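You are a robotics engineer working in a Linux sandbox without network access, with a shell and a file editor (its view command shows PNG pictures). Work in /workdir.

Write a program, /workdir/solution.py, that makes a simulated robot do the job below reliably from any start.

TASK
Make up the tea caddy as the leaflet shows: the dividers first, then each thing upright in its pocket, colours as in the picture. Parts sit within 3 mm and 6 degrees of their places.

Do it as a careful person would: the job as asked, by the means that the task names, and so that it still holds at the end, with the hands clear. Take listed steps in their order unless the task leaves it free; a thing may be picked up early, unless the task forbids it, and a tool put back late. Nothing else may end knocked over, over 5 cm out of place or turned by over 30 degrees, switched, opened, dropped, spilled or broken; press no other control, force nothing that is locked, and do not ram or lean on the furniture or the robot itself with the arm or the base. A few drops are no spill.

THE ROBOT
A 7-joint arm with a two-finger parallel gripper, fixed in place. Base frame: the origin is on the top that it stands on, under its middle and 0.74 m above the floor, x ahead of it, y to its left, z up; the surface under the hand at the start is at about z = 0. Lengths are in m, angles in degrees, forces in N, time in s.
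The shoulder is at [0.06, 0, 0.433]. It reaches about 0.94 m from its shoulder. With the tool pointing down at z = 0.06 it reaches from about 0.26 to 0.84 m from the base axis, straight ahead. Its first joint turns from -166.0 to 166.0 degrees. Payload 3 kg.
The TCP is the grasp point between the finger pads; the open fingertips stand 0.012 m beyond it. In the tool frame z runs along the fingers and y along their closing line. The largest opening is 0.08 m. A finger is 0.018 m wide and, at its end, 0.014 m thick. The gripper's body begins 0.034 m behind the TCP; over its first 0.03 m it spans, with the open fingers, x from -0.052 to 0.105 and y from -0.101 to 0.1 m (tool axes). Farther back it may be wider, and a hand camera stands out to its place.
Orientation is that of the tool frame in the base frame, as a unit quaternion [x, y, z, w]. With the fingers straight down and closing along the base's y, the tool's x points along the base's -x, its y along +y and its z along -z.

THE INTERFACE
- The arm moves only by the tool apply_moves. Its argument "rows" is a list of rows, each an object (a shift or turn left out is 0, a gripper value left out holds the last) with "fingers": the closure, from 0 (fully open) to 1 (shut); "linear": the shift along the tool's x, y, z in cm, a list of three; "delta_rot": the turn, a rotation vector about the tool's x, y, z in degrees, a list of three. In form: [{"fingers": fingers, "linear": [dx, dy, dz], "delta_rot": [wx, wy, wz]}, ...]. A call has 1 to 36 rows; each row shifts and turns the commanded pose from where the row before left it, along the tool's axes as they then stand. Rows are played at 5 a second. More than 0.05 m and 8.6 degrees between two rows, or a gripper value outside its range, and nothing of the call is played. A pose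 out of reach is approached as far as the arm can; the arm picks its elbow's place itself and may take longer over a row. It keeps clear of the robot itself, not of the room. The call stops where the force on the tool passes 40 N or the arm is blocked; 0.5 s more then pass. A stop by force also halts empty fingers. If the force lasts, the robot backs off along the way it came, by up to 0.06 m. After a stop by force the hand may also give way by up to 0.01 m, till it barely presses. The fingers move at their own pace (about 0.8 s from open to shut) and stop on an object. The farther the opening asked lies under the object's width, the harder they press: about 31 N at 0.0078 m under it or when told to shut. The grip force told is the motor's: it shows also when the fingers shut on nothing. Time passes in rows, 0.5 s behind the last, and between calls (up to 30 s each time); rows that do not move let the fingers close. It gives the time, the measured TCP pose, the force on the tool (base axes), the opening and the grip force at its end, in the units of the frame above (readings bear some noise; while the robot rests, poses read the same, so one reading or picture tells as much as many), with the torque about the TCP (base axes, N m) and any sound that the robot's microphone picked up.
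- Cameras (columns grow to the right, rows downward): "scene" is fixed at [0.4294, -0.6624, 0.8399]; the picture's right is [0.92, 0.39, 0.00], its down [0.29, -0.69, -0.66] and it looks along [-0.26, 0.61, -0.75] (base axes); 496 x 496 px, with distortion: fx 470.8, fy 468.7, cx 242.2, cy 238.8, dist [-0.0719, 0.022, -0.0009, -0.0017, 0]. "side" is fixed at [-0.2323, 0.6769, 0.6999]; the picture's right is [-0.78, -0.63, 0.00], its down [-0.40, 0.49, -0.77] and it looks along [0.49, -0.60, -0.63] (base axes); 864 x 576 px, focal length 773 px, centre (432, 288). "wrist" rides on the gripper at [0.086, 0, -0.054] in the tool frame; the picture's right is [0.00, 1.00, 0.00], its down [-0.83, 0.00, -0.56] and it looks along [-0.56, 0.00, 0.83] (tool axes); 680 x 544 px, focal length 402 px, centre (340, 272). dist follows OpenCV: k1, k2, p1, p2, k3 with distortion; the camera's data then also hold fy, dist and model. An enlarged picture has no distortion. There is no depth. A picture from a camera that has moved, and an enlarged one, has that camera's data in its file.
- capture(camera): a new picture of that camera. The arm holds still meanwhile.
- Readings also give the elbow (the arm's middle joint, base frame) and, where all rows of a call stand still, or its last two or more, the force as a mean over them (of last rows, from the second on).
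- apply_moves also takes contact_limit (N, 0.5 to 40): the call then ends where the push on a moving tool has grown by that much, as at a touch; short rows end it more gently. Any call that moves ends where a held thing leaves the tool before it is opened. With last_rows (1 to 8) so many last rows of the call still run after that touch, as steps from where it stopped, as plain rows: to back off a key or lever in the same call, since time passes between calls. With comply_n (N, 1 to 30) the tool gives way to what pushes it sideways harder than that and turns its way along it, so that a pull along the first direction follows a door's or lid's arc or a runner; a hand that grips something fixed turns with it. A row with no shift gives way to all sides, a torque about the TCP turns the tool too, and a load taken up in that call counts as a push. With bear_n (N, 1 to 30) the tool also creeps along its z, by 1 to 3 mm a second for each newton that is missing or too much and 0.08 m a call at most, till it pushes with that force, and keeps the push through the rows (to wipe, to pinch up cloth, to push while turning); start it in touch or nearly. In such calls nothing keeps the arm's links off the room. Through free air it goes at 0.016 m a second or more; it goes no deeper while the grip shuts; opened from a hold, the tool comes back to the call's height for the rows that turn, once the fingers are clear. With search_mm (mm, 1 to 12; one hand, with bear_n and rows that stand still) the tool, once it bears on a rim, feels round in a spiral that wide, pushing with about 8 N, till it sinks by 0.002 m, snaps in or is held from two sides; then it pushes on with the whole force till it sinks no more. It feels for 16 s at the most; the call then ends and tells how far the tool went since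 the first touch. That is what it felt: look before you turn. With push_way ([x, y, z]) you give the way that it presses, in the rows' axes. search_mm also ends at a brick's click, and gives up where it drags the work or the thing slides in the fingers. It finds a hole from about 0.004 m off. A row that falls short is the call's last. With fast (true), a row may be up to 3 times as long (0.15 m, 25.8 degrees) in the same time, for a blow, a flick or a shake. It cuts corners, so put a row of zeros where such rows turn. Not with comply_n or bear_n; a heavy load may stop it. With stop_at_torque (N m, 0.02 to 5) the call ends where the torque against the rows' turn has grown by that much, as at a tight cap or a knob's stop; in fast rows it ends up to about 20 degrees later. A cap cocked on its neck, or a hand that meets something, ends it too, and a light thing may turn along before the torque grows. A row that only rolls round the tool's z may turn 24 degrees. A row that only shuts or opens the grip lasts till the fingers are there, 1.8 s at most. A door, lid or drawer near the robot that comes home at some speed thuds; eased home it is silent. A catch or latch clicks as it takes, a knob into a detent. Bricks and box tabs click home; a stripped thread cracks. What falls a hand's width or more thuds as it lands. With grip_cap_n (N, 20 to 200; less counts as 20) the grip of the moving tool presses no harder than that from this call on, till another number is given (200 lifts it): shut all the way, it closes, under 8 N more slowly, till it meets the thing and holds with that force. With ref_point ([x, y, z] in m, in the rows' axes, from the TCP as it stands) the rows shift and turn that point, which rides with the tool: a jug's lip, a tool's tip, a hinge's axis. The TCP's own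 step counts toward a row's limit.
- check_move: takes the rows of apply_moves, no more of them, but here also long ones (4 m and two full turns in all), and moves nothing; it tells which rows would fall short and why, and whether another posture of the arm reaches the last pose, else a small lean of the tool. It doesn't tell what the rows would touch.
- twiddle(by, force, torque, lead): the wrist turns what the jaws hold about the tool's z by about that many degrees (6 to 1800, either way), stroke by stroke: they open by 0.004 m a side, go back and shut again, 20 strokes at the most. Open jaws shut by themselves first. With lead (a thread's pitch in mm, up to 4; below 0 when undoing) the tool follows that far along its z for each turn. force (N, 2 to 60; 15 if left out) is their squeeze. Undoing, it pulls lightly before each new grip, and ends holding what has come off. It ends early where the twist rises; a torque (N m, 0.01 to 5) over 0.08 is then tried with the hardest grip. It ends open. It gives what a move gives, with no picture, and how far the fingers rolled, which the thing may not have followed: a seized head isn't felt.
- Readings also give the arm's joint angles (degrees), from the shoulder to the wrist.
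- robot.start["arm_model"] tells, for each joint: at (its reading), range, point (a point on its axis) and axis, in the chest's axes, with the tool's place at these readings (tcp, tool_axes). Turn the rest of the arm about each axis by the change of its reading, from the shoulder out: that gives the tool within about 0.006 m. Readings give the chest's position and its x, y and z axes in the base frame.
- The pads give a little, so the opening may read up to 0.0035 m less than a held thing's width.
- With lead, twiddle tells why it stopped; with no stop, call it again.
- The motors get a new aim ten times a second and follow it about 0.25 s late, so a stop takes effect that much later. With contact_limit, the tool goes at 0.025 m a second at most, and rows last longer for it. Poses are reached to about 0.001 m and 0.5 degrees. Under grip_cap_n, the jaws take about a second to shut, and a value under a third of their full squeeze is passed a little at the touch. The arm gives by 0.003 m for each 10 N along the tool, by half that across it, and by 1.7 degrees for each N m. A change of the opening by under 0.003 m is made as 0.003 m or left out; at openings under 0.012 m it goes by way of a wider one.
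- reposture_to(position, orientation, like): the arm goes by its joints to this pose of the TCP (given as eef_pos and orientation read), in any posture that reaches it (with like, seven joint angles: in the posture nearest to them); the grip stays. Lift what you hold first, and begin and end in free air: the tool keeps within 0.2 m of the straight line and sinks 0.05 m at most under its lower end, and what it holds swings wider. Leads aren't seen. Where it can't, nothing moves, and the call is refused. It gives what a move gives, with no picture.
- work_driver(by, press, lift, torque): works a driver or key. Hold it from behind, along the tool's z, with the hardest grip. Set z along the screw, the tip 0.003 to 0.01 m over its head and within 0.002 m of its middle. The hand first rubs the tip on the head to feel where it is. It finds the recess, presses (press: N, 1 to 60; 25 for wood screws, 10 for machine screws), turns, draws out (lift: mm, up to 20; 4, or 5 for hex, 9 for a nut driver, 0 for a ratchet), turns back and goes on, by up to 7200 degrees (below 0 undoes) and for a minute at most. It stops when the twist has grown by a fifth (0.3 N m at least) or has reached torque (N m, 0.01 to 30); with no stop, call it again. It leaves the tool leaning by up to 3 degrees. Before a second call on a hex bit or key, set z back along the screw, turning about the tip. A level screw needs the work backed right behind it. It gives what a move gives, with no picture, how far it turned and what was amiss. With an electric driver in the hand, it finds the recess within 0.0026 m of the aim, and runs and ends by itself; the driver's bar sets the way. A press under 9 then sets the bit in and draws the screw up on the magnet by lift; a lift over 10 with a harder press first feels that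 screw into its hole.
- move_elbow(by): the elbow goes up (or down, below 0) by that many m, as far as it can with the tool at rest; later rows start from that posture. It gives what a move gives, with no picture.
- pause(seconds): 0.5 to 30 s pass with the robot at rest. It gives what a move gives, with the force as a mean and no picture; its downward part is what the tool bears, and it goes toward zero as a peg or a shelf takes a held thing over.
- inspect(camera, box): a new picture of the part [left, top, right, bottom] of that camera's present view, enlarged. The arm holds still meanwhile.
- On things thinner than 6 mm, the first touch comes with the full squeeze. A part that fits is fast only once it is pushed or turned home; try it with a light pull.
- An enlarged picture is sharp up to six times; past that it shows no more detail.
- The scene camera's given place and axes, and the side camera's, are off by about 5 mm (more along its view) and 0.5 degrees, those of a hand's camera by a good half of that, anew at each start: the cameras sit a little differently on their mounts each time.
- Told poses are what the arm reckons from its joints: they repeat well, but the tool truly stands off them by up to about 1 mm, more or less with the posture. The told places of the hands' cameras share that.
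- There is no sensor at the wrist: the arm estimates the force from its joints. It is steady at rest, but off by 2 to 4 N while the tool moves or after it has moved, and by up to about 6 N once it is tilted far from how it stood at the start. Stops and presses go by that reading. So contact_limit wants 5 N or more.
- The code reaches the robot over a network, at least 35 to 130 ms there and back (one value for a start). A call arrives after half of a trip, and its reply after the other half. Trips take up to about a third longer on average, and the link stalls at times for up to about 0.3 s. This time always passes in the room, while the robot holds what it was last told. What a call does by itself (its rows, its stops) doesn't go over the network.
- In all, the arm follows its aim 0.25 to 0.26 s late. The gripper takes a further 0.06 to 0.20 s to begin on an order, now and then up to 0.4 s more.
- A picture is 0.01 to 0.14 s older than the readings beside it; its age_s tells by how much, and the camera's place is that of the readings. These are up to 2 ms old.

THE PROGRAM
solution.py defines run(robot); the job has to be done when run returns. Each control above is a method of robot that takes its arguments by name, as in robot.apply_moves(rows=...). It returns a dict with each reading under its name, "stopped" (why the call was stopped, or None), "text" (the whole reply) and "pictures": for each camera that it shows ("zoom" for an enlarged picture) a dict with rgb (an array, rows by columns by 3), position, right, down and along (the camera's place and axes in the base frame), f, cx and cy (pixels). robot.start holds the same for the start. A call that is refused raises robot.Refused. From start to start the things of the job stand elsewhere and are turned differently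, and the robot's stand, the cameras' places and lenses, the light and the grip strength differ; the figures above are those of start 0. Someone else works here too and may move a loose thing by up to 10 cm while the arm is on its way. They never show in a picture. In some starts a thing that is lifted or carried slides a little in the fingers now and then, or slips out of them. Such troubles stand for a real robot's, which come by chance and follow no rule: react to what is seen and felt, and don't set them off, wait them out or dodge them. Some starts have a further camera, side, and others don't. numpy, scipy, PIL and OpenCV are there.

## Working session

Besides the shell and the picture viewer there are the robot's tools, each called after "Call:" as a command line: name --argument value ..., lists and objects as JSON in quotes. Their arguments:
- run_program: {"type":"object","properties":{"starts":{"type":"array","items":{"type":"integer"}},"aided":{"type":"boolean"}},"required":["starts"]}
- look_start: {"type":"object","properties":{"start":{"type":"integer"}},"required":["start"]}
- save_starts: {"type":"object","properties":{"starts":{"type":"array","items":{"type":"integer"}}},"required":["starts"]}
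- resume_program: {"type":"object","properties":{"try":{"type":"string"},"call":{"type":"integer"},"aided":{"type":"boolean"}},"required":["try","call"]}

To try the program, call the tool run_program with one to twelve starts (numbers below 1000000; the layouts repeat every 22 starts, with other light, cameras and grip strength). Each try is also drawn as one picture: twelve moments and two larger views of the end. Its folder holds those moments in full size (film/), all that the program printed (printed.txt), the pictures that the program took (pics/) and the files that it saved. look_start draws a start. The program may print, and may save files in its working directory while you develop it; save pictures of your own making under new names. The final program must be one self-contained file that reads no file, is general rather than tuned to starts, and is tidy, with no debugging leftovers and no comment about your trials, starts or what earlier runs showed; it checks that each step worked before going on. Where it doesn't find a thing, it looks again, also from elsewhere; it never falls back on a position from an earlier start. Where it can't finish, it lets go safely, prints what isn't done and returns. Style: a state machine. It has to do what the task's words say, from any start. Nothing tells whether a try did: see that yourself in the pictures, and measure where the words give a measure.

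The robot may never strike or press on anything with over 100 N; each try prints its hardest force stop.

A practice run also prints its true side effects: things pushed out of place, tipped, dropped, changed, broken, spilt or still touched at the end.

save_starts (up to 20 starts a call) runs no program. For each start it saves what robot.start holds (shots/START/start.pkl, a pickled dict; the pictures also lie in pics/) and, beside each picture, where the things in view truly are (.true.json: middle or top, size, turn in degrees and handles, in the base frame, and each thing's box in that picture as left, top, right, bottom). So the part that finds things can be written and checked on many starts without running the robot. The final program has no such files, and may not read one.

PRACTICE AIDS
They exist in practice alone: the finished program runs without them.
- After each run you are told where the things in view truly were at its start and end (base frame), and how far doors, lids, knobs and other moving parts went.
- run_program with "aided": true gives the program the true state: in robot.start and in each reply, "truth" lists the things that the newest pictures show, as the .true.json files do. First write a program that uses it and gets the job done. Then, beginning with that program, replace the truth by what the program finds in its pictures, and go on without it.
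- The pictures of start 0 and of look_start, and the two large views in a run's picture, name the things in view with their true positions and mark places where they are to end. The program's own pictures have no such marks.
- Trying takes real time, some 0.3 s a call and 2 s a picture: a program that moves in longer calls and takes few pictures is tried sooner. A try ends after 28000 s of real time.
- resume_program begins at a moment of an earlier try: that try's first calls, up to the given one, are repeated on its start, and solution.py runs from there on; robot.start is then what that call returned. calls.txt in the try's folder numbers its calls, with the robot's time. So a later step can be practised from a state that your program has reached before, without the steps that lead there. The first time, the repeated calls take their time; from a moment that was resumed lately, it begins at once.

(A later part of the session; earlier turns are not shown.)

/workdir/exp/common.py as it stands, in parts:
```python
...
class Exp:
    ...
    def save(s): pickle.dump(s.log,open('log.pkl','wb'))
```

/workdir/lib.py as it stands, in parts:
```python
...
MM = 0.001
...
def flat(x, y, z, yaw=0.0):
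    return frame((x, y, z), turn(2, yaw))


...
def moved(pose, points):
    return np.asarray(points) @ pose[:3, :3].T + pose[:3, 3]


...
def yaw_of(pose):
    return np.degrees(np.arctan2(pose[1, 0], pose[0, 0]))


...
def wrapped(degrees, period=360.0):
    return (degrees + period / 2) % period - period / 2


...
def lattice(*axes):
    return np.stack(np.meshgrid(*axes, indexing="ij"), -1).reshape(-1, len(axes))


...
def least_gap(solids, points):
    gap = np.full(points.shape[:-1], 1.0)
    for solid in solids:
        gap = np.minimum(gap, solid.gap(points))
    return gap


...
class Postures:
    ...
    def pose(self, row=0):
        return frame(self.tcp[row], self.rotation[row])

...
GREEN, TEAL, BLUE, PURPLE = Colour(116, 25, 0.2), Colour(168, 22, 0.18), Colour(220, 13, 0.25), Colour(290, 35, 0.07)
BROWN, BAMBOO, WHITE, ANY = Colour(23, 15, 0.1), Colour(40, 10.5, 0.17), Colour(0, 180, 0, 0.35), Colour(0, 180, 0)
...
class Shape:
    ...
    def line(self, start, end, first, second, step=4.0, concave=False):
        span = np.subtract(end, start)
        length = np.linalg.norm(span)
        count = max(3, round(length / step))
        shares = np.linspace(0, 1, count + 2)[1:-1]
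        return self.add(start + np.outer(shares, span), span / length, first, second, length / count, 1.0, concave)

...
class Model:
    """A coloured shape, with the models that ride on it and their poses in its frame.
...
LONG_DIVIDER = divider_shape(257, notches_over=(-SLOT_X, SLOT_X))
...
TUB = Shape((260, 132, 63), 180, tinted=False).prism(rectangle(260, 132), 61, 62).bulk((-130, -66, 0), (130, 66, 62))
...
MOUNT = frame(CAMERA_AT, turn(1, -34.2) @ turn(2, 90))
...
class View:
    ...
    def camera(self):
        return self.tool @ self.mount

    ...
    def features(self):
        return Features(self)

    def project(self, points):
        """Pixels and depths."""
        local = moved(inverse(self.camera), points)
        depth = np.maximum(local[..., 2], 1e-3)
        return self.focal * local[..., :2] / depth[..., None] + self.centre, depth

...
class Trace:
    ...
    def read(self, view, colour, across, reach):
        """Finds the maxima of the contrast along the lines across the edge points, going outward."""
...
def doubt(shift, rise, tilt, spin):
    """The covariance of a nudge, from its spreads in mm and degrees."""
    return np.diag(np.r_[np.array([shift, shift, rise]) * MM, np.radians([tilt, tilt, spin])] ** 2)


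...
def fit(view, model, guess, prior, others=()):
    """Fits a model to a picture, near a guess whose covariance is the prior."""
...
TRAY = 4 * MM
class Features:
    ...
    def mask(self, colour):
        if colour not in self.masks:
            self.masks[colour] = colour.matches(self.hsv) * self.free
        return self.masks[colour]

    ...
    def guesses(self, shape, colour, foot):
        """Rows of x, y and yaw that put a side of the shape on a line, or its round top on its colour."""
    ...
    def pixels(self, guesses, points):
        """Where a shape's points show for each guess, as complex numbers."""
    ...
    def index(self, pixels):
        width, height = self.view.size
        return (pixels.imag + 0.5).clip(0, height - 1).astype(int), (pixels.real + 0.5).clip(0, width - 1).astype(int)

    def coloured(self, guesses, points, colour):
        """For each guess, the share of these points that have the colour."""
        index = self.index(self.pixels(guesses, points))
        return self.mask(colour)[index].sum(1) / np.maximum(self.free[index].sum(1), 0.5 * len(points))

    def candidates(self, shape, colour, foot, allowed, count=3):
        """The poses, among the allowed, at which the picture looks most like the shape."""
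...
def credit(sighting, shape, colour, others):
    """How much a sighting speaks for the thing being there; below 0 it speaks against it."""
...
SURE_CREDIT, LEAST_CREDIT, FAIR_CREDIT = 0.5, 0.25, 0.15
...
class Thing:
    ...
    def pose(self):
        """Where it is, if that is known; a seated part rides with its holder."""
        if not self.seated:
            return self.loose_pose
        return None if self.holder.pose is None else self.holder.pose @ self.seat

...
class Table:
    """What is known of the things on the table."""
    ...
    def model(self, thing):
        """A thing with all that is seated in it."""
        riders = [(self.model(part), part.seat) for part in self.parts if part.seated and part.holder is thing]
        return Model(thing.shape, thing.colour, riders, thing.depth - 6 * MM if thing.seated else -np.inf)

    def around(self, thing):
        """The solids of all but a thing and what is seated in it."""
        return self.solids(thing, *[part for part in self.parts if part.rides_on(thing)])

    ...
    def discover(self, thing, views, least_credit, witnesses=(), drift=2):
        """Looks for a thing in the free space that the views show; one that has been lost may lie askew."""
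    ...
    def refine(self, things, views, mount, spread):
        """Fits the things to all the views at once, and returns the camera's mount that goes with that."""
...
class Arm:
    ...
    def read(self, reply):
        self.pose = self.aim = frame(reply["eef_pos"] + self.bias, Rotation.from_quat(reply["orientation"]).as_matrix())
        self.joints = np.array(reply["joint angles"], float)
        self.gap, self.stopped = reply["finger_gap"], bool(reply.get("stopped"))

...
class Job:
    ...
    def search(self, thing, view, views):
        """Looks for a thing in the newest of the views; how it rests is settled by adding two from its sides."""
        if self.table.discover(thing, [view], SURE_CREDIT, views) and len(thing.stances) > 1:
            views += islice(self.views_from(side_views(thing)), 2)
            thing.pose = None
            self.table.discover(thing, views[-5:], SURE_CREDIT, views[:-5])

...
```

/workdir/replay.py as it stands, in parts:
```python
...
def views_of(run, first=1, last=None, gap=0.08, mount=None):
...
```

```bash
cd /workdir && python3 - <<'EOF'
from replay import *
import cv2
V=views_of('runs/036_start307')
t=Table(); c=t.caddy
for th in (c,t.leaflet): t.discover(th,V[:4],SURE_CREDIT,drift=5)
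m=t.refine([c],V[:7],MOUNT,4)
for v in V: v.mount=m
L=t.parts[0]
print([p.name for p in t.by_size])
for p in t.by_size:
    if p is L: break
    t.discover(p,V[:7],SURE_CREDIT)
others=t.around(L)
true=flat(0.5984,0.0479,0.0026,45.3)
al=lambda s: np.ones(len(s),bool)
ims=[]
for i,v in enumerate(V[:16]):
    s=fit(v,t.model(L),true,doubt(2,2,.2,2),others)
    if s.length>0:
        cs=v.features.candidates(LONG_DIVIDER,BAMBOO,TRAY/2,al)
        sk=moved(s.pose,LONG_DIVIDER.skin); idx=v.features.index(v.features.pixels(np.zeros((1,3)),sk))
        print(i,'sup %.2f len %.0f credit %.2f'%(s.support,s.length*1000,credit(s,LONG_DIVIDER,BAMBOO,others)),'share %.2f'%v.features.mask(BAMBOO)[idx].mean(),[(x[:2,3]*1000).round() for x in cs], np.median(v.features.hsv[idx][0],0))
        if i<7: 
            im=v.image.clip(0,255).astype(np.uint8).copy(); ims.append(im)
print(len(ims))
Image.fromarray(np.hstack(ims[:2])).save('/tmp/a.png')
if len(ims)>2: Image.fromarray(np.hstack(ims[2:4])).save('/tmp/b.png')
EOF
```

```text
['sugar pot', 'left cup', 'right cup', 'pod block', 'lid', 'red carton', 'yellow carton', 'blue carton', 'green carton', 'purple pod', 'gold pod', 'teal pod', 'long divider', 'left divider', 'right divider']
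0 sup 0.67 len 186 credit 0.21 share 0.50 [array([ 404., -529.]), array([ 228., -793.]), array([380., 131.])] [ 42.6    0.3  154.97]
1 sup 0.79 len 625 credit 0.44 share 1.00 [array([ 682., -205.]), array([ 582., -308.]), array([ 277., -282.])] [ 36.07   0.41 184.68]
2 sup 0.75 len 726 credit 0.40 share 1.00 [array([ 397., -302.]), array([ 739., -175.]), array([ 470., -347.])] [ 36.93   0.38 142.14]
3 sup 0.84 len 382 credit 0.49 share 0.62 [array([252., -33.]), array([243., -42.]), array([261., -23.])] [ 38.08   0.39 162.22]
4 sup 0.76 len 309 credit 0.36 share 0.44 [array([535., -15.]), array([550., 149.]), array([154.,  99.])] [ 36.26   0.44 192.62]
5 sup 0.71 len 175 credit 0.13 share 0.19 [array([ 278., -277.]), array([154.,  99.]), array([154.,  35.])] [ 36.4    0.41 182.22]
6 sup 0.71 len 271 credit 0.35 share 0.56 [array([  96., -107.]), array([154.,   2.]), array([154.,  37.])] [ 36.69   0.42 188.5 ]
8 sup 0.80 len 738 credit 0.45 share 1.00 [array([599.,  47.]), array([336.,  42.]), array([323.,  28.])] [ 36.44   0.4  180.38]
9 sup 0.60 len 434 credit 0.25 share 0.69 [array([ 236., -190.]), array([ 317., -708.]), array([614.,  10.])] [ 36.4    0.44 136.18]
13 sup 0.59 len 355 credit 0.24 share 0.62 [array([ 444., -307.]), array([ 486., -408.]), array([ 421., -537.])] [ 37.86   0.44 141.54]
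14 sup 0.80 len 738 credit 0.45 share 1.00 [array([598.,  47.]), array([ 450., -199.]), array([732., 181.])] [ 36.     0.4  183.67]
7
```

```bash
cd /workdir && cat > /tmp/d1.py <<'EOF'
from replay import *
import cv2
V=views_of('runs/036_start307')
t=Table(); c=t.caddy
for th in (c,t.leaflet): t.discover(th,V[:4],SURE_CREDIT,drift=5)
m=t.refine([c],V[:7],MOUNT,4)
for v in V: v.mount=m
L=t.parts[0]
for p in t.by_size:
    if p is L: break
    t.discover(p,V[:7],SURE_CREDIT)
others=t.around(L)
true=flat(0.5984,0.0479,0.0026,45.3)
def al(spots):
    reach, room = np.hypot(*spots.T), least_gap(others, np.c_[spots, np.full(len(spots), 8 * MM)])
    return (reach > 0.12) & (reach < 0.9) & (room > 4*MM)
ims=[]
for i,v in enumerate(V[:7]):
    f=v.features
    g=f.guesses(LONG_DIVIDER,BAMBOO,TRAY/2)
    d=np.hypot(*(g[:,:2]-true[:2,3]).T); a=np.abs(wrapped(g[:,2]-45.3,180))
    near=(d<0.006)&(a<2)
    sc=f.coloured(g,LONG_DIVIDER.skin+TRAY/2*Z,BAMBOO)
    cs=f.candidates(LONG_DIVIDER,BAMBOO,TRAY/2,al,count=10)
    print(i,len(g),near.sum(),sc[near].max() if near.any() else None,[tuple((x[:2,3]*1000).round().astype(int).tolist())+(round(yaw_of(x)),) for x in cs])
    im=v.image.clip(0,255).astype(np.uint8).copy()
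    for s in f.segments: cv2.line(im,tuple(s[0].round().astype(int).tolist()),tuple(s[1].round().astype(int).tolist()),(255,0,0),1)
    ims.append(im)
Image.fromarray(np.hstack(ims[1:3])).save('/tmp/a.png')
EOF
python3 - < /tmp/d1.py
```

```text
0 13732 0 None [(404, -529, 45), (228, -793, -45), (380, 131, 45), (413, -519, 45), (520, -362, 160), (563, -275, 35), (356, -145, 46), (150, -32, -91), (146, 19, 89), (150, -13, -91)]
1 17068 26 1.0 [(682, -205, 32), (582, -308, 32), (277, -282, -45), (480, -375, 31), (382, -494, 30), (601, 50, 45), (156, -19, -91), (156, 20, -91), (156, 7, -91), (155, -35, -91)]
2 13168 24 1.0 [(739, -175, 45), (470, -347, 113), (582, -167, -134), (672, -284, -156), (598, 48, -135), (619, 73, 44), (768, -146, 46), (150, 47, 89), (151, 70, 89), (584, 32, 45)]
3 9324 3 0.9 [(252, -33, -134), (243, -42, -134), (261, -23, -134), (143, 7, -90), (143, -13, -90), (142, 71, 90), (227, -58, -134), (219, -67, -134), (143, 23, -90), (86, 203, 1)]
4 6834 12 1.0 [(535, -15, 45), (550, 149, 46), (154, 99, 90), (154, 51, 90), (154, 19, 90), (154, 87, 90), (154, 32, 90), (154, 67, 90), (154, 122, 90), (154, 3, 90)]
5 6340 0 None [(278, -277, -45), (154, 99, 90), (154, 35, 90), (154, 83, 90), (444, -175, -134), (154, 67, 90), (154, 115, 90), (403, -218, -134), (154, 22, 90), (426, -194, -134)]
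6 7386 0 None [(96, -107, -90), (154, 2, 90), (154, 37, 90), (154, 69, 90), (154, 50, 90), (154, 21, 90), (101, -188, -137), (155, -29, 90), (419, -202, -134), (393, -229, -134)]
```

View /tmp/a.png

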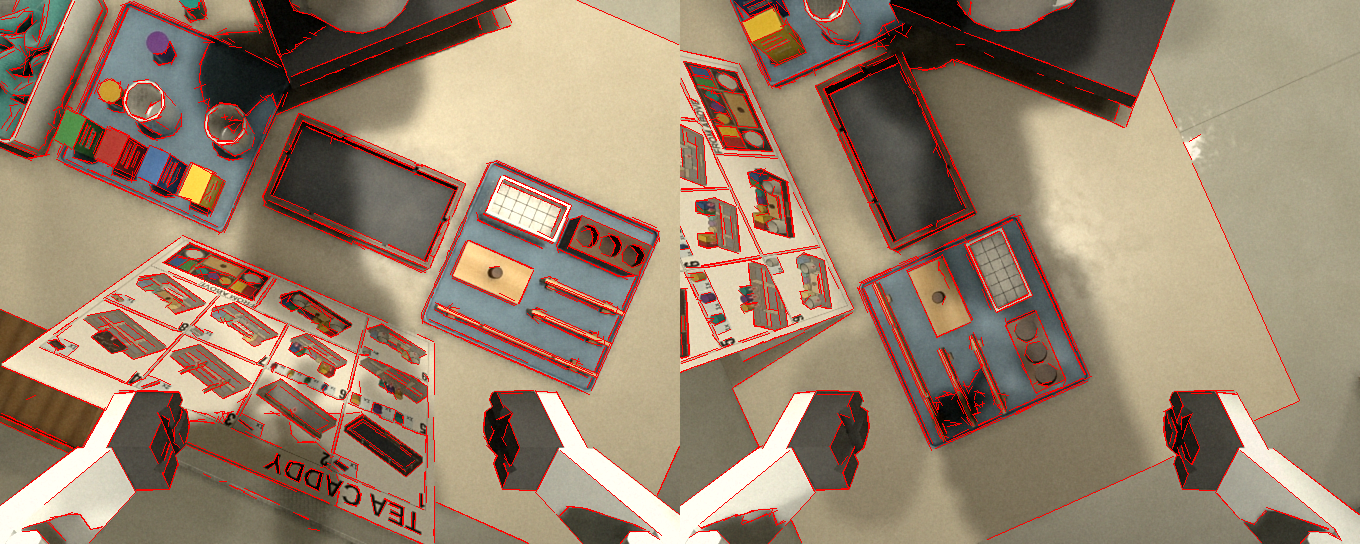

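```bash
cd /workdir && grep -n -A28 "plan gold pod" runs/037_start304/printed.txt | head -48 | cut -c1-200; python3 - <<'EOF'
import pickle, numpy as np
np.set_printoptions(precision=4, suppress=True, linewidth=200)
L=pickle.load(open('runs/037_start304/log.pkl','rb'))
for e in L:
    if 194<e['call']<225:
        print(e['pic'],e['call'],e['tool'][:3,3],e['tool'][:3,1],e['tool'][:3,2],e['joints'].round(),e['force'],[(t['name'][:4],t['centre'],t['tilt']) for t in e['truth'] if 'coffee' in t['name'] and t['centre'][1]<-0.1])
EOF
ls runs/037_start304/pics | grep png | sed -n 68,80p
```

```text
132:   plan gold pod grip [ 0.   0.  32.2] yaw 30 lean -0 cost 210 
133-APPROACH gold pod #194 t=254 cpu=43 
134-   p69 gold pod sup [0.89 0.89] len 91 moved [ 0.96 -0.2   0.28 -0.  ] err [-0.1   0.92 -0.91] yaw 0.00 tilt 0.01/0
135-   p70 gold pod sup [0.88 0.88] len 95 moved [ 0.33  0.07  0.26 -0.  ] err [ 0.23  0.99 -0.65] yaw 0.00 tilt 0.01/0
136-GRASP gold pod #201 t=267 cpu=44 
137-   #202 apply_moves stopped: stopped in row 6: touch z=0.0428 F=[0.3, 1.2, 0.7] gap=0.0483
138-gold pod: the fingers were stopped beside it
139-CHOOSE gold pod #204 t=271 cpu=44 
140:   plan gold pod grip [ 0.   0.  36.7] yaw 195 lean 12 cost 235 
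141-APPROACH gold pod #204 t=271 cpu=47 
142-   p71 gold pod sup [0.88 0.9 ] len 95 moved [-1.12  0.22  0.43  0.  ] err [-0.9   1.22 -0.21] yaw 0.00 tilt 0.01/0
143-   p72 gold pod sup [0.91 0.91] len 99 moved [ 0.09  0.02  0.07 -0.  ] err [-0.81  1.24 -0.14] yaw 0.00 tilt 0.01/0
144-GRASP gold pod #210 t=284 cpu=47 
145-   #211 apply_moves stopped: stopped in row 5: touch z=0.0470 F=[-1.1, 1.0, 0.1] gap=0.0445
146-gold pod: the fingers were stopped beside it
147-CHOOSE gold pod #213 t=288 cpu=47 
148:   plan gold pod grip [ 0.   0.  36.7] yaw 225 lean 12 cost 232 
149-APPROACH gold pod #213 t=288 cpu=51 
150-   p73 gold pod sup [0.89 0.91] len 95 moved [-0.13  0.    0.26  0.  ] err [-0.94  1.24  0.12] yaw 0.00 tilt 0.00/0
151-   p74 gold pod sup [0.88 0.88] len 99 moved [ 0.17  0.1   0.02 -0.  ] err [-0.77  1.34  0.14] yaw 0.00 tilt 0.00/0
152-GRASP gold pod #219 t=298 cpu=51 
153-   p76 held sup [0.83 0.81] gap 32.0 d [ 0.22 -0.26 -0.44 -0.17  0.03  0.11] err [-0.44  1.02  0.23] yaw 0.00 tilt 0.06/0
154-   p77 held sup [0.75 0.77] gap 32.0 d [ 0.23 -0.26 -0.38 -0.15  0.04  0.11] err [-0.03  1.89  0.14] yaw 0.00 tilt 0.12/0
155-CARRY gold pod #225 t=303 cpu=51 
156-ALIGN gold pod #228 t=309 cpu=51 
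157-   p78 held sup [0.82 0.82] gap 32.0 d [ 0.3  -0.26 -0.37 -0.17  0.04  0.11] err [-0.69  1.55 -0.17] yaw 0.00 tilt 0.12/0
158-   p78 caddy sup [0.71 0.71] len 2106 moved [-0.01 -0.09 -0.14 -0.05] err [-0.4   1.52 -0.95] yaw 0.10 tilt 0.02/0
159-   p79 held sup [0.86 0.87] gap 32.0 d [ 0.31 -0.3  -0.35 -0.16  0.04  0.11] err [-0.43  1.1  -0.11] yaw 0.00 tilt 0.15/0
160-   p79 caddy sup [0.65 0.65] len 1718 moved [-0.35 -0.11  0.02  0.  ] err [-0.73  1.41 -0.94] yaw 0.11 tilt 0.03/0
161-INSERT gold pod #232 t=312 cpu=52 
162-   #237 apply_moves stopped: stopped in row 8: touch z=0.0640 F=[0.4, 0.9, 1.8] gap=0.0320
163-   inserted [ 0.32 -0.52  1.08  0.04 -0.06 -0.12] F [0.4, 0.9, 1.8]
164-RELEASE gold pod #237 t=317 cpu=52 
165-   p82 gold pod sup [0.88 0.94] len 83 moved [-0.17 -0.57  0.56  0.  ] err [-0.62  0.82 -0.39] yaw 0.00 tilt 0.37/0
166-   p82 caddy sup [0.69 0.69] len 2568 moved [ 0.43 -0.05  0.11 -0.02] err [-0.3   1.37 -0.83] yaw 0.09 tilt 0.04/0
167-   seat [ 0.37 -0.69  0.    0.    0.   -0.  ]
168-CHOOSE gold pod #240 t=320 cpu=53 
169-   plan teal pod grip [ 0.   0.  32.2] yaw 225 lean -0 cost 168 
170-APPROACH teal pod #240 t=320 cpu=55 
171-   p83 teal pod sup [0.77 0.84] len 95 moved [-0.2  -0.82  0.73  0.  ] err [-1.89  0.49 -2.67] yaw 0.00 tilt 0.00/0
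172-   p84 teal pod sup [0.07 0.14] len 100 moved [0. 0. 0. 0.] err [-36.89 -36.51  -2.67] yaw 0.00 tilt 0.00/0
173-teal pod: not where it was
174-CHOOSE teal pod #249 t=335 cpu=56 
175-FIND  #249 t=335 cpu=56 
176-CHOOSE  #260 t=351 cpu=58 
69 199 [ 0.2435 -0.3723  0.1272] [-0.5     0.8661 -0.0002] [-0.0002 -0.0003 -1.    ] [-101.   25.   28.  147.  -48.   15.  -59.] [0.8, 1.2, 0.6] [('gold', [0.245, -0.373, 0.02], 0), ('teal', [0.177, -0.376, 0.02], 0)]
70 201 [ 0.2443 -0.3721  0.0587] [-0.4998  0.8661 -0.0003] [-0.0001 -0.0004 -1.    ] [-88.  36.  13. 140. -62.   8. -46.] [0.2, 1.0, 0.5] [('gold', [0.245, -0.373, 0.02], 0), ('teal', [0.177, -0.376, 0.02], 0)]
71 208 [ 0.2456 -0.3727  0.1322] [ 0.26   -0.9656 -0.0057] [ 0.199   0.0593 -0.9782] [-82.  21.  18. 150.  32.  10.  68.] [-0.3, 1.0, 0.7] [('gold', [0.245, -0.373, 0.02], 0), ('teal', [0.177, -0.376, 0.02], 0)]
72 210 [ 0.2445 -0.3715  0.0598] [ 0.2604 -0.9655 -0.0057] [ 0.199   0.0594 -0.9782] [-84.  36.  20. 144.  34.   0.  63.] [0.5, -0.1, 1.3] [('gold', [0.245, -0.373, 0.02], 0), ('teal', [0.177, -0.376, 0.02], 0)]
73 217 [ 0.2442 -0.3716  0.1321] [ 0.7091 -0.7051 -0.0036] [ 0.1436  0.1494 -0.9783] [-80.  20.  14. 148.  20.  18.  49.] [0.1, 1.4, 0.8] [('gold', [0.245, -0.373, 0.02], 0), ('teal', [0.177, -0.376, 0.02], 0)]
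74 219 [ 0.2442 -0.3718  0.0599] [ 0.7091 -0.7051 -0.0038] [ 0.1436  0.1498 -0.9782] [-80.  34.  14. 143.  21.   9.  46.] [-0.6, 1.4, 0.5] [('gold', [0.245, -0.373, 0.02], 0), ('teal', [0.177, -0.376, 0.02], 0)]
76 223 [ 0.2438 -0.3713  0.0405] [ 0.7086 -0.7056 -0.0035] [ 0.1438  0.1493 -0.9783] [-80.  38.  14. 141.  21.   7.  46.] [1.7, -0.3, 1.6] [('gold', [0.244, -0.372, 0.02], 0), ('teal', [0.177, -0.376, 0.02], 0)]
215_wrist.png
217_wrist.png
219_wrist.png
223_wrist.png
229_wrist.png
231_wrist.png
239_wrist.png
241_wrist.png
249_wrist.png
251_wrist.png
254_wrist.png
255_wrist.png
257_wrist.png
```

```bash
cd /workdir && python3 - <<'EOF'
import glob, json
from PIL import Image
import numpy as np
f=sorted(glob.glob('runs/037_start304/pics/*_wrist.png'))
print(f[1],f[69],f[71])
a=np.hstack([np.array(Image.open(f[i]).convert('RGB')) for i in (1,71)])
s=np.array(Image.open('runs/037_start304/pics/000_scene.png').convert('RGB').crop((150,250,490,496)).resize((680,492),Image.BICUBIC))
b=np.zeros((544,1360,3),np.uint8); b[:492,:680]=s; b[:,680:]=np.array(Image.open(f[69]).convert('RGB'))
Image.fromarray(np.vstack([a,b])).save('/tmp/a.png')
EOF
grep -H "  tub " runs/03[2-7]*/printed.txt | cut -c1-80; sed -n 1,60p src/10_kin.py | grep -n "HAND\|STAND\|MAST\|TRUNK" ; grep -n -A6 "^HAND_BODY\|^STAND\|^HAND_OUT" src/*.py | cut -c1-170
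```

```text
runs/037_start304/pics/005_wrist.png runs/037_start304/pics/229_wrist.png runs/037_start304/pics/239_wrist.png
runs/032_start122/printed.txt:   tub [ 295.94 -390.04   -6.1 ] -0.1 
runs/032_start123/printed.txt:   tub [ 294.26 -389.02   -5.94] -0.2 
runs/032_start124/printed.txt:   tub [ -67.71 -485.73   -2.28] -44.9 
runs/032_start125/printed.txt:   tub [ 298.87 -540.17   -2.73] 180.0 
runs/032_start126/printed.txt:   tub [ 298.15 -588.86   -2.63] 179.9 
runs/032_start127/printed.txt:   tub [ 296.48 -589.38   -2.9 ] 179.9 
runs/032_start128/printed.txt:   tub [ 295.81 -490.62   -2.74] 0.1 
runs/032_start129/printed.txt:   tub [ 293.94 -390.12   -4.99] -0.2 
runs/032_start130/printed.txt:   tub [ 294.51 -388.36   -4.94] -0.2 
runs/032_start131/printed.txt:   tub [ -69.1  -483.54   -1.37] -45.0 
runs/032_start132/printed.txt:   tub [ 294.31 -491.86   -3.11] -0.1 
runs/032_start138/printed.txt:   tub [ 296.45 -758.02   -1.64] 179.9 
runs/035_start111/printed.txt:   tub [ 295.49 -490.8    -5.57] -0.3 
runs/035_start113/printed.txt:   tub [ 297.52 -539.9    -3.58] -179.8 
runs/035_start126/printed.txt:   tub [ 298.29 -588.67   -3.17] 179.9 
runs/035_start131/printed.txt:   tub [ -68.82 -483.91   -1.32] -44.9 
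runs/035_start200/printed.txt:   tub [ 294.76 -388.45   -4.86] 179.7 
runs/035_start201/printed.txt:   tub [ 296.99 -538.44   -2.94] 179.9 
runs/035_start202/printed.txt:   tub [ 295.69 -490.46   -2.18] -0.1 
runs/035_start203/printed.txt:   tub [ 294.62 -441.37   -1.62] -0.1 
runs/035_start204/printed.txt:   tub [ 296.96 -756.02   -0.36] 179.8 
runs/035_start205/printed.txt:   tub [ 294.61 -388.     -4.64] -0.2 
runs/035_start206/printed.txt:   tub [ 294.21 -390.26   -6.21] -0.2 
runs/035_start207/printed.txt:   tub [ 297.21 -588.95   -2.2 ] 0.2 
runs/037_start304/printed.txt:   tub None  
runs/037_start307/printed.txt:   tub [ -62.62 -488.03   -3.78] -44.6 
runs/037_start308/printed.txt:   tub None  
16:HAND_BOXES = [((-0.034, -0.101, -0.105), (0.034, 0.101, -0.034)),
20:HAND_BODY = np.vstack([box_points(low, high, 0.014) for low, high in HAND_BOXES] + [surface_points([FLANGE], 0.025)])
21:HAND_OUTLINE = np.vstack([box_points(low, high, 0.04) for low, high in HAND_BOXES]
23:STAND = Solid(flat(-0.02, 0.043, 0.075), (0.172, 0.175, 0.027))
24:TRUNK = [Solid(flat(0.02, 0.0, 0.17), (0.115, 0.095, 0.07)),
27:MAST = Solid(flat(-0.14, 0.16, 0.8), (0.045, 0.045, 0.7), round=True)
src/10_kin.py:20:HAND_BODY = np.vstack([box_points(low, high, 0.014) for low, high in HAND_BOXES] + [surface_points([FLANGE], 0.025)])
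src/10_kin.py:21:HAND_OUTLINE = np.vstack([box_points(low, high, 0.04) for low, high in HAND_BOXES]
src/10_kin.py-22-                         + [lattice([-0.009, 0.009], [-0.054, -0.025, 0, 0.025, 0.054], [FINGERTIP])])
src/10_kin.py:23:STAND = Solid(flat(-0.02, 0.043, 0.075), (0.172, 0.175, 0.027))
src/10_kin.py-24-TRUNK = [Solid(flat(0.02, 0.0, 0.17), (0.115, 0.095, 0.07)),
src/10_kin.py-25-         Solid(flat(0.06, 0.0, 0.3), (0.075, 0.075, 0.2), round=True),
src/10_kin.py-26-         Solid(flat(0.06, 0.0, 0.433), (0.125, 0.125, 0.065), round=True)]
src/10_kin.py-27-MAST = Solid(flat(-0.14, 0.16, 0.8), (0.045, 0.045, 0.7), round=True)
src/10_kin.py-28-
src/10_kin.py-29-
```

View /tmp/a.png

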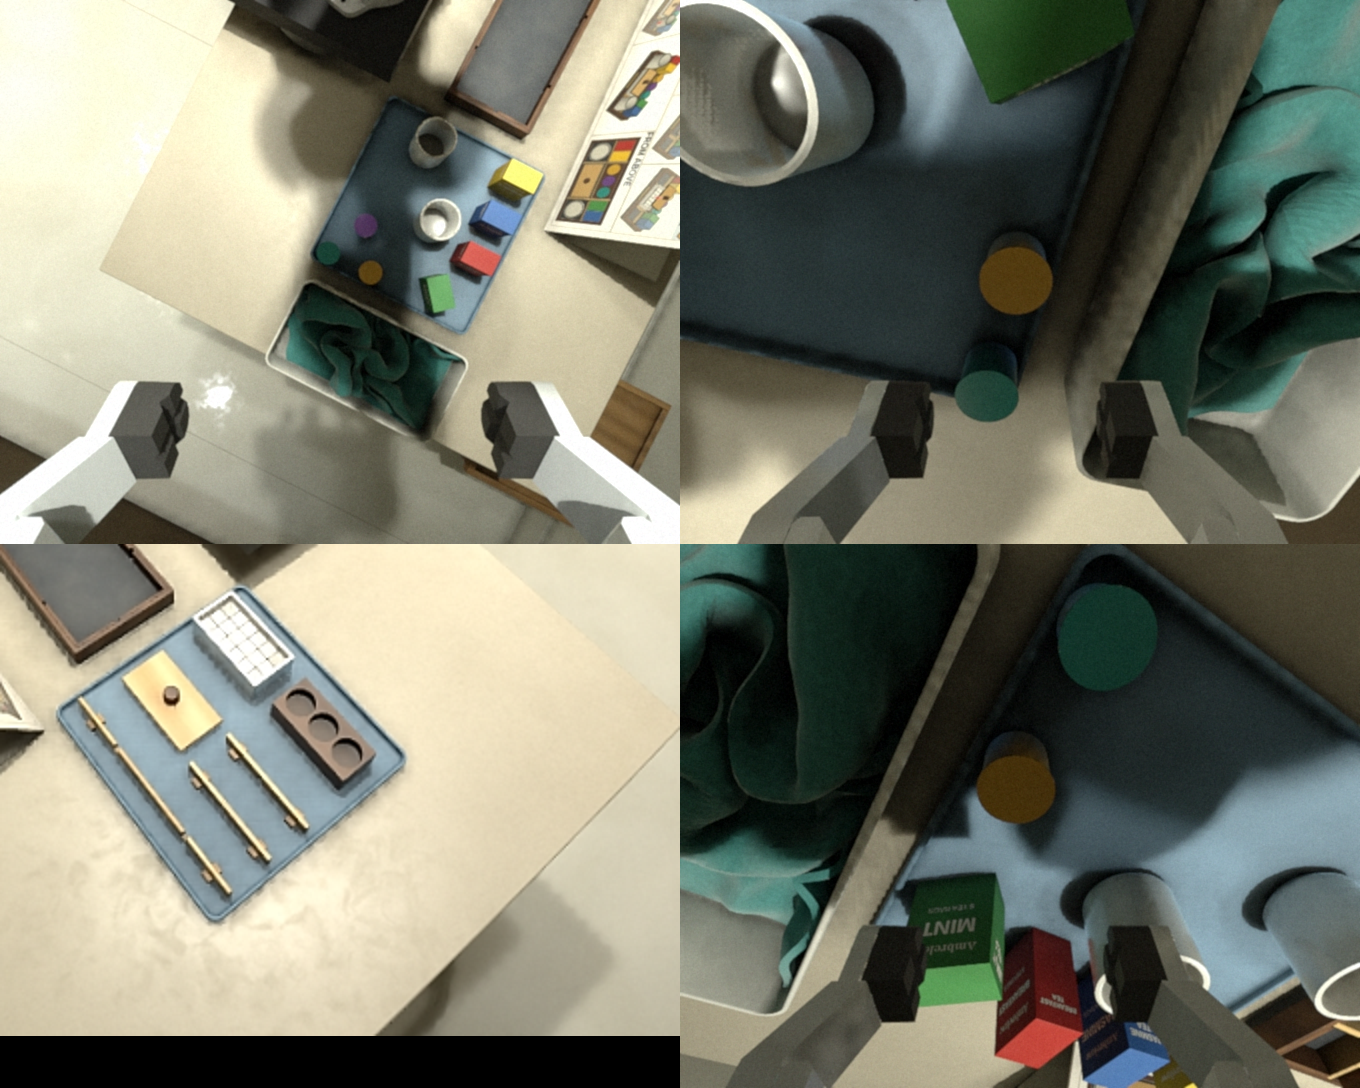

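```bash
cd /workdir && cat > /tmp/d2.py <<'EOF'
from replay import *
import pickle, cv2
run='runs/037_start304'
L=pickle.load(open(run+'/log.pkl','rb'))
V=views_of(run,1,100)
m=L[50]['mount']
byp={e['pic']:e for e in L}
for i,v in enumerate(V):
    v.mount=m
    if i+1 in byp: v.gap=byp[i+1]['gap']
# rectified views at given rim heights
def rect(v,z,x0=0.13,x1=0.46,y0=-0.58,y1=-0.39,res=0.0005):
    xs,ys=np.meshgrid(np.arange(x0,x1,res),np.arange(y1,y0,-res))
    P=np.stack([xs,ys,np.full_like(xs,z)],-1)
    px,d=v.project(P)
    im=cv2.remap(v.image,px.astype(np.float32),None,cv2.INTER_LINEAR)
    return (255*(im.clip(0,255)/255)**0.6).astype(np.uint8)
T=Table().tub
for i,v in enumerate(V):
    s=fit(v,Model(TUB,TEAL),flat(0.295,-0.49,0,0),doubt(3,4,.2,1))
    if s.length>0.15: print(i+1,v.camera[:3,3]*1000,'sup %.2f len %.0f'%(s.support,s.length*1000),s.pose[:3,3]*1000,'%.1f'%yaw_of(s.pose),'credit %.2f'%credit(s,TUB,TEAL,[]))
ims=[rect(V[i-1],0.062) for i in (1,2,69,71,73,83)]
for im in ims:
    for x in np.arange(0.15,0.46,0.05): im[:,int(round((x-0.13)/0.0005))][::6]=(255,0,0)
    for y in np.arange(-0.40,-0.58,-0.05): im[int(round((-0.39-y)/0.0005))][::6]=(255,0,0)
Image.fromarray(np.vstack([np.hstack(ims[i:i+2]) for i in (0,2,4)])).save('/tmp/a.png')
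EOF
python3 - < /tmp/d2.py
```

```text
1 [ 199.98 -391.47  623.43] sup 0.62 len 876 [ 296.56 -488.74   -3.  ] -0.0 credit -0.26
2 [ 410.74 -155.76  623.23] sup 0.78 len 877 [ 294.77 -490.52   -3.34] -0.0 credit 0.11
10 [ 475.39 -332.27  503.13] sup 0.73 len 923 [ 291.8  -487.94   -5.99] -0.3 credit 0.30
11 [ 199.42 -544.63  502.83] sup 0.56 len 784 [ 297.23 -483.78    1.83] -0.1 credit 0.06
12 [ -31.13 -358.96  503.04] sup 0.77 len 424 [ 298.05 -488.65   -0.36] -0.2 credit 0.32
13 [ 180.32 -310.92  503.23] sup 0.79 len 708 [ 296.47 -489.48   -2.89] -0.2 credit 0.12
14 [ 326.28 -151.11  502.83] sup 0.85 len 649 [ 294.87 -491.52   -3.79] -0.0 credit 0.03
59 [ 276.97 -333.78  200.94] sup 0.51 len 179 [ 293.21 -488.63    0.28] 0.2 credit -0.00
63 [ 277.47 -333.18  200.84] sup 0.52 len 178 [ 294.3  -489.06   -0.8 ] 0.1 credit -0.00
69 [ 167.18 -415.52  183.85] sup 0.78 len 343 [ 295.05 -488.2    -0.  ] -0.0 credit 0.20
70 [ 167.98 -415.32  115.35] sup 0.79 len 209 [ 295.   -488.34   -0.84] -0.1 credit -0.00
71 [ 317.35 -354.53  205.83] sup 0.61 len 304 [ 293.4  -489.05    1.1 ] 0.1 credit 0.10
73 [ 297.09 -319.84  205.63] sup 0.78 len 363 [ 294.37 -489.6     1.62] 0.2 credit 0.05
77 [ 297.09 -319.74  205.03] sup 0.62 len 348 [ 294.52 -489.74    1.52] 0.3 credit -0.17
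83 [ 238.1  -313.32  183.54] sup 0.71 len 234 [ 294.63 -489.85    1.46] 0.3 credit 0.09
85 [ 175.89 -375.28  423.33] sup 0.71 len 619 [ 297.05 -489.7    -0.89] 0.2 credit 0.07
86 [ 209.98 -489.45  242.78] sup 0.75 len 288 [ 295.19 -485.83    2.81] 0.1 credit 0.30
87 [ 211.81 -185.74  242.48] sup 0.73 len 458 [ 294.24 -490.33    1.8 ] 0.1 credit -0.18
88 [ 149.41 -399.29  184.05] sup 0.86 len 178 [ 295.   -489.66   -0.55] 0.1 credit -0.00
92 [ 149.81 -399.29  184.24] sup 0.89 len 177 [ 295.   -489.51   -0.6 ] 0.1 credit -0.00
98 [ 442.99 -286.62  234.24] sup 0.72 len 264 [ 292.06 -490.39    0.07] 0.2 credit 0.09
```

View /tmp/a.png

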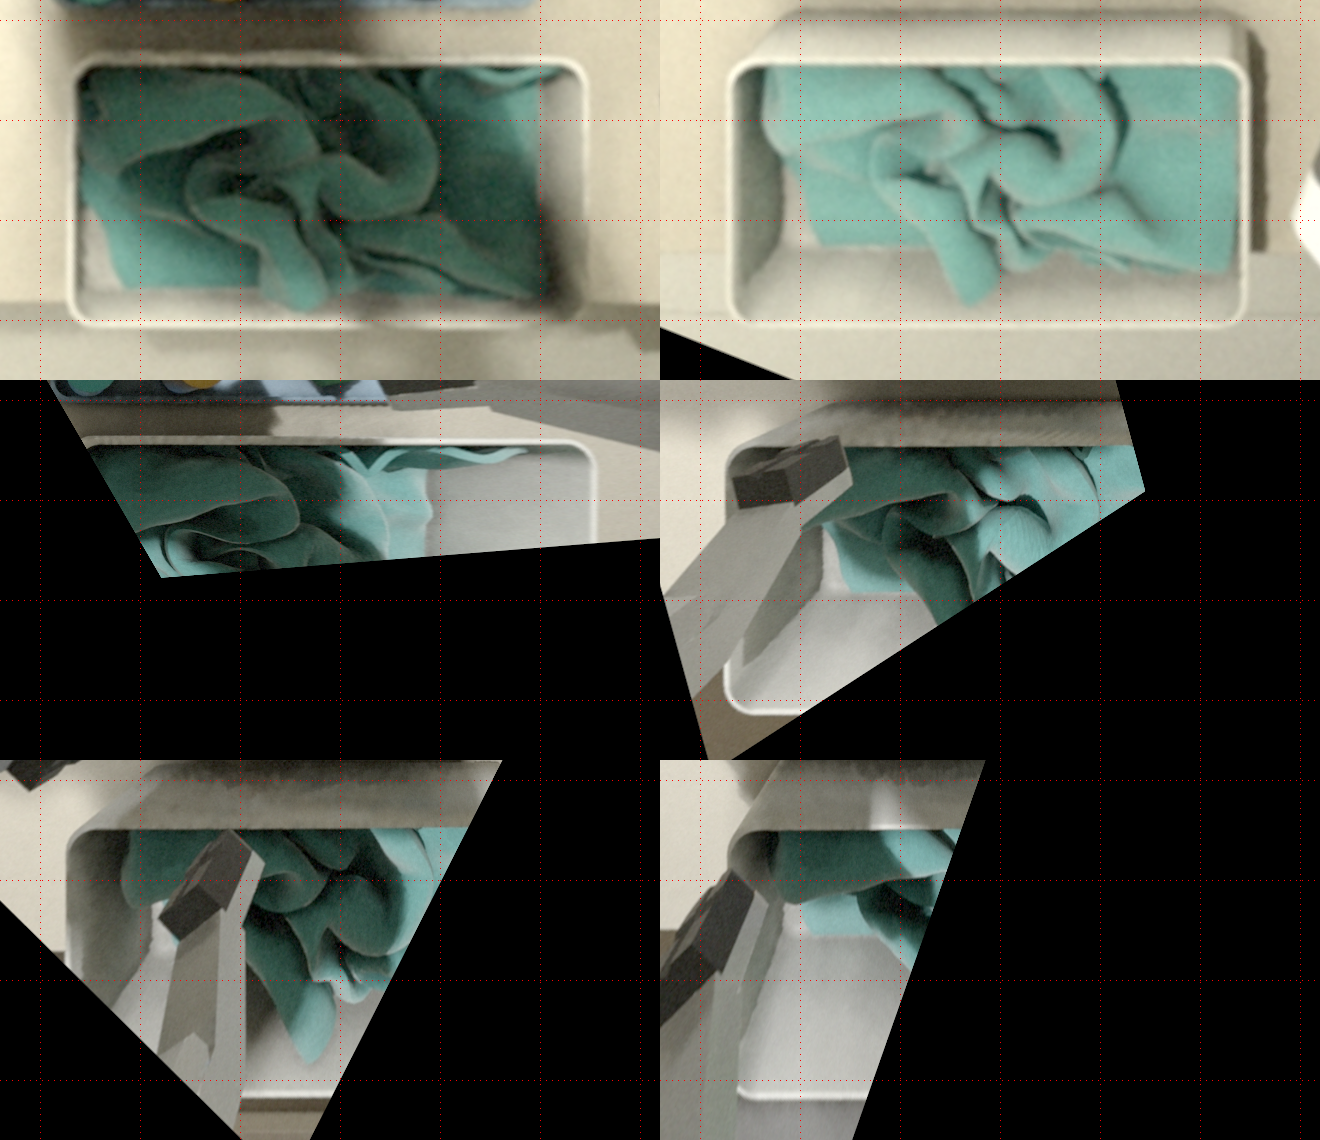

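```bash
cd /workdir && cat > /tmp/d3.py <<'EOF'
from replay import *
import re, cv2
for run in sorted(glob.glob('runs/035_*')+glob.glob('runs/037_*')+glob.glob('runs/032_*')):
    txt=open(run+'/printed.txt').read()
    m=re.search(r'   tub \[(.*?)\] (\S+)',txt)
    if m: x,y,z=map(float,m[1].split()); yaw=float(m[2])
    else: x,y,yaw=295,-490,0
    V=views_of(run,1,3)
    out=[]
    for v in V:
        P=moved(flat(x*MM,y*MM,0,yaw),lattice(np.linspace(-.08,.08,9),np.linspace(-.03,.03,5),[0.04]))
        idx=v.features.index(v.features.pixels(np.zeros((1,3)),P))
        ok=v.features.free[idx]>0
        if ok.sum()<10: continue
        h=v.features.hsv[idx][ok]
        out.append('hue %s sat %s val %.0f'%(np.percentile(h[:,0],[10,50,90]).round(),np.percentile(h[:,1],[10,50]),np.median(h[:,2])))
    print(run[-12:],' | '.join(out))
EOF
python3 - < /tmp/d3.py
```

```text
032_start122 hue [146. 159. 165.] sat [0.32 0.45] val 47 | hue [162. 164. 167.] sat [0.34 0.4 ] val 104
032_start123 hue [151. 161. 166.] sat [0.33 0.44] val 46 | hue [160. 165. 167.] sat [0.29 0.41] val 99
032_start124 hue [157. 163. 165.] sat [0.29 0.42] val 87 | hue [155. 163. 164.] sat [0.28 0.4 ] val 100
032_start125 hue [159. 164. 166.] sat [0.37 0.44] val 65 | hue [161. 164. 166.] sat [0.35 0.44] val 90
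032_start126 hue [147. 158. 162.] sat [0.32 0.45] val 66 | hue [151. 159. 161.] sat [0.25 0.39] val 133
032_start127 hue [148. 160. 165.] sat [0.36 0.45] val 67 | hue [157. 163. 165.] sat [0.27 0.4 ] val 119
032_start128 hue [128. 145. 155.] sat [0.32 0.48] val 16 | hue [155. 159. 162.] sat [0.28 0.36] val 113
032_start129 hue [138. 161. 168.] sat [0.36 0.46] val 33 | hue [162. 166. 168.] sat [0.32 0.41] val 95
032_start130 hue [142. 163. 170.] sat [0.36 0.48] val 33 | hue [163. 168. 170.] sat [0.31 0.43] val 91
032_start131 hue [157. 161. 164.] sat [0.31 0.39] val 107 | hue [150. 159. 163.] sat [0.29 0.4 ] val 93
032_start132 hue [140. 151. 160.] sat [0.36 0.55] val 19 | hue [156. 163. 165.] sat [0.26 0.39] val 104
032_start138 hue [ 45. 158. 166.] sat [0.17 0.36] val 86
035_start111 hue [157. 164. 167.] sat [0.32 0.43] val 77 | hue [162. 167. 168.] sat [0.35 0.44] val 83
035_start113 hue [152. 159. 163.] sat [0.31 0.39] val 86 | hue [153. 159. 161.] sat [0.27 0.36] val 110
035_start126 hue [147. 156. 162.] sat [0.33 0.44] val 65 | hue [152. 160. 161.] sat [0.25 0.38] val 134
035_start131 hue [156. 161. 163.] sat [0.31 0.39] val 108 | hue [148. 158. 163.] sat [0.28 0.4 ] val 92
035_start200 hue [159. 164. 166.] sat [0.32 0.41] val 110 | hue [132. 148. 152.] sat [0.39 0.55] val 17
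035_start201 hue [151. 159. 162.] sat [0.29 0.39] val 86 | hue [152. 159. 161.] sat [0.26 0.37] val 127
035_start202 hue [129. 147. 157.] sat [0.4  0.55] val 12 | hue [159. 164. 166.] sat [0.3 0.4] val 97
035_start203 hue [136. 152. 165.] sat [0.36 0.46] val 22 | hue [160. 164. 166.] sat [0.33 0.42] val 93
035_start204 hue [ 43. 154. 162.] sat [0.18 0.38] val 72
035_start205 hue [140. 160. 167.] sat [0.34 0.47] val 35 | hue [159. 165. 167.] sat [0.35 0.43] val 79
035_start206 hue [150. 163. 167.] sat [0.33 0.43] val 53 | hue [159. 164. 166.] sat [0.27 0.37] val 119
035_start207 hue [142. 151. 157.] sat [0.32 0.43] val 72 | hue [148. 158. 160.] sat [0.26 0.38] val 112
037_start304 hue [131. 147. 154.] sat [0.33 0.49] val 33 | hue [153. 157. 161.] sat [0.31 0.38] val 136
037_start307 hue [156. 164. 166.] sat [0.31 0.41] val 95 | hue [150. 160. 164.] sat [0.23 0.42] val 121
037_start308 hue [132. 149. 157.] sat [0.4  0.54] val 12 | hue [154. 161. 164.] sat [0.27 0.39] val 92
```

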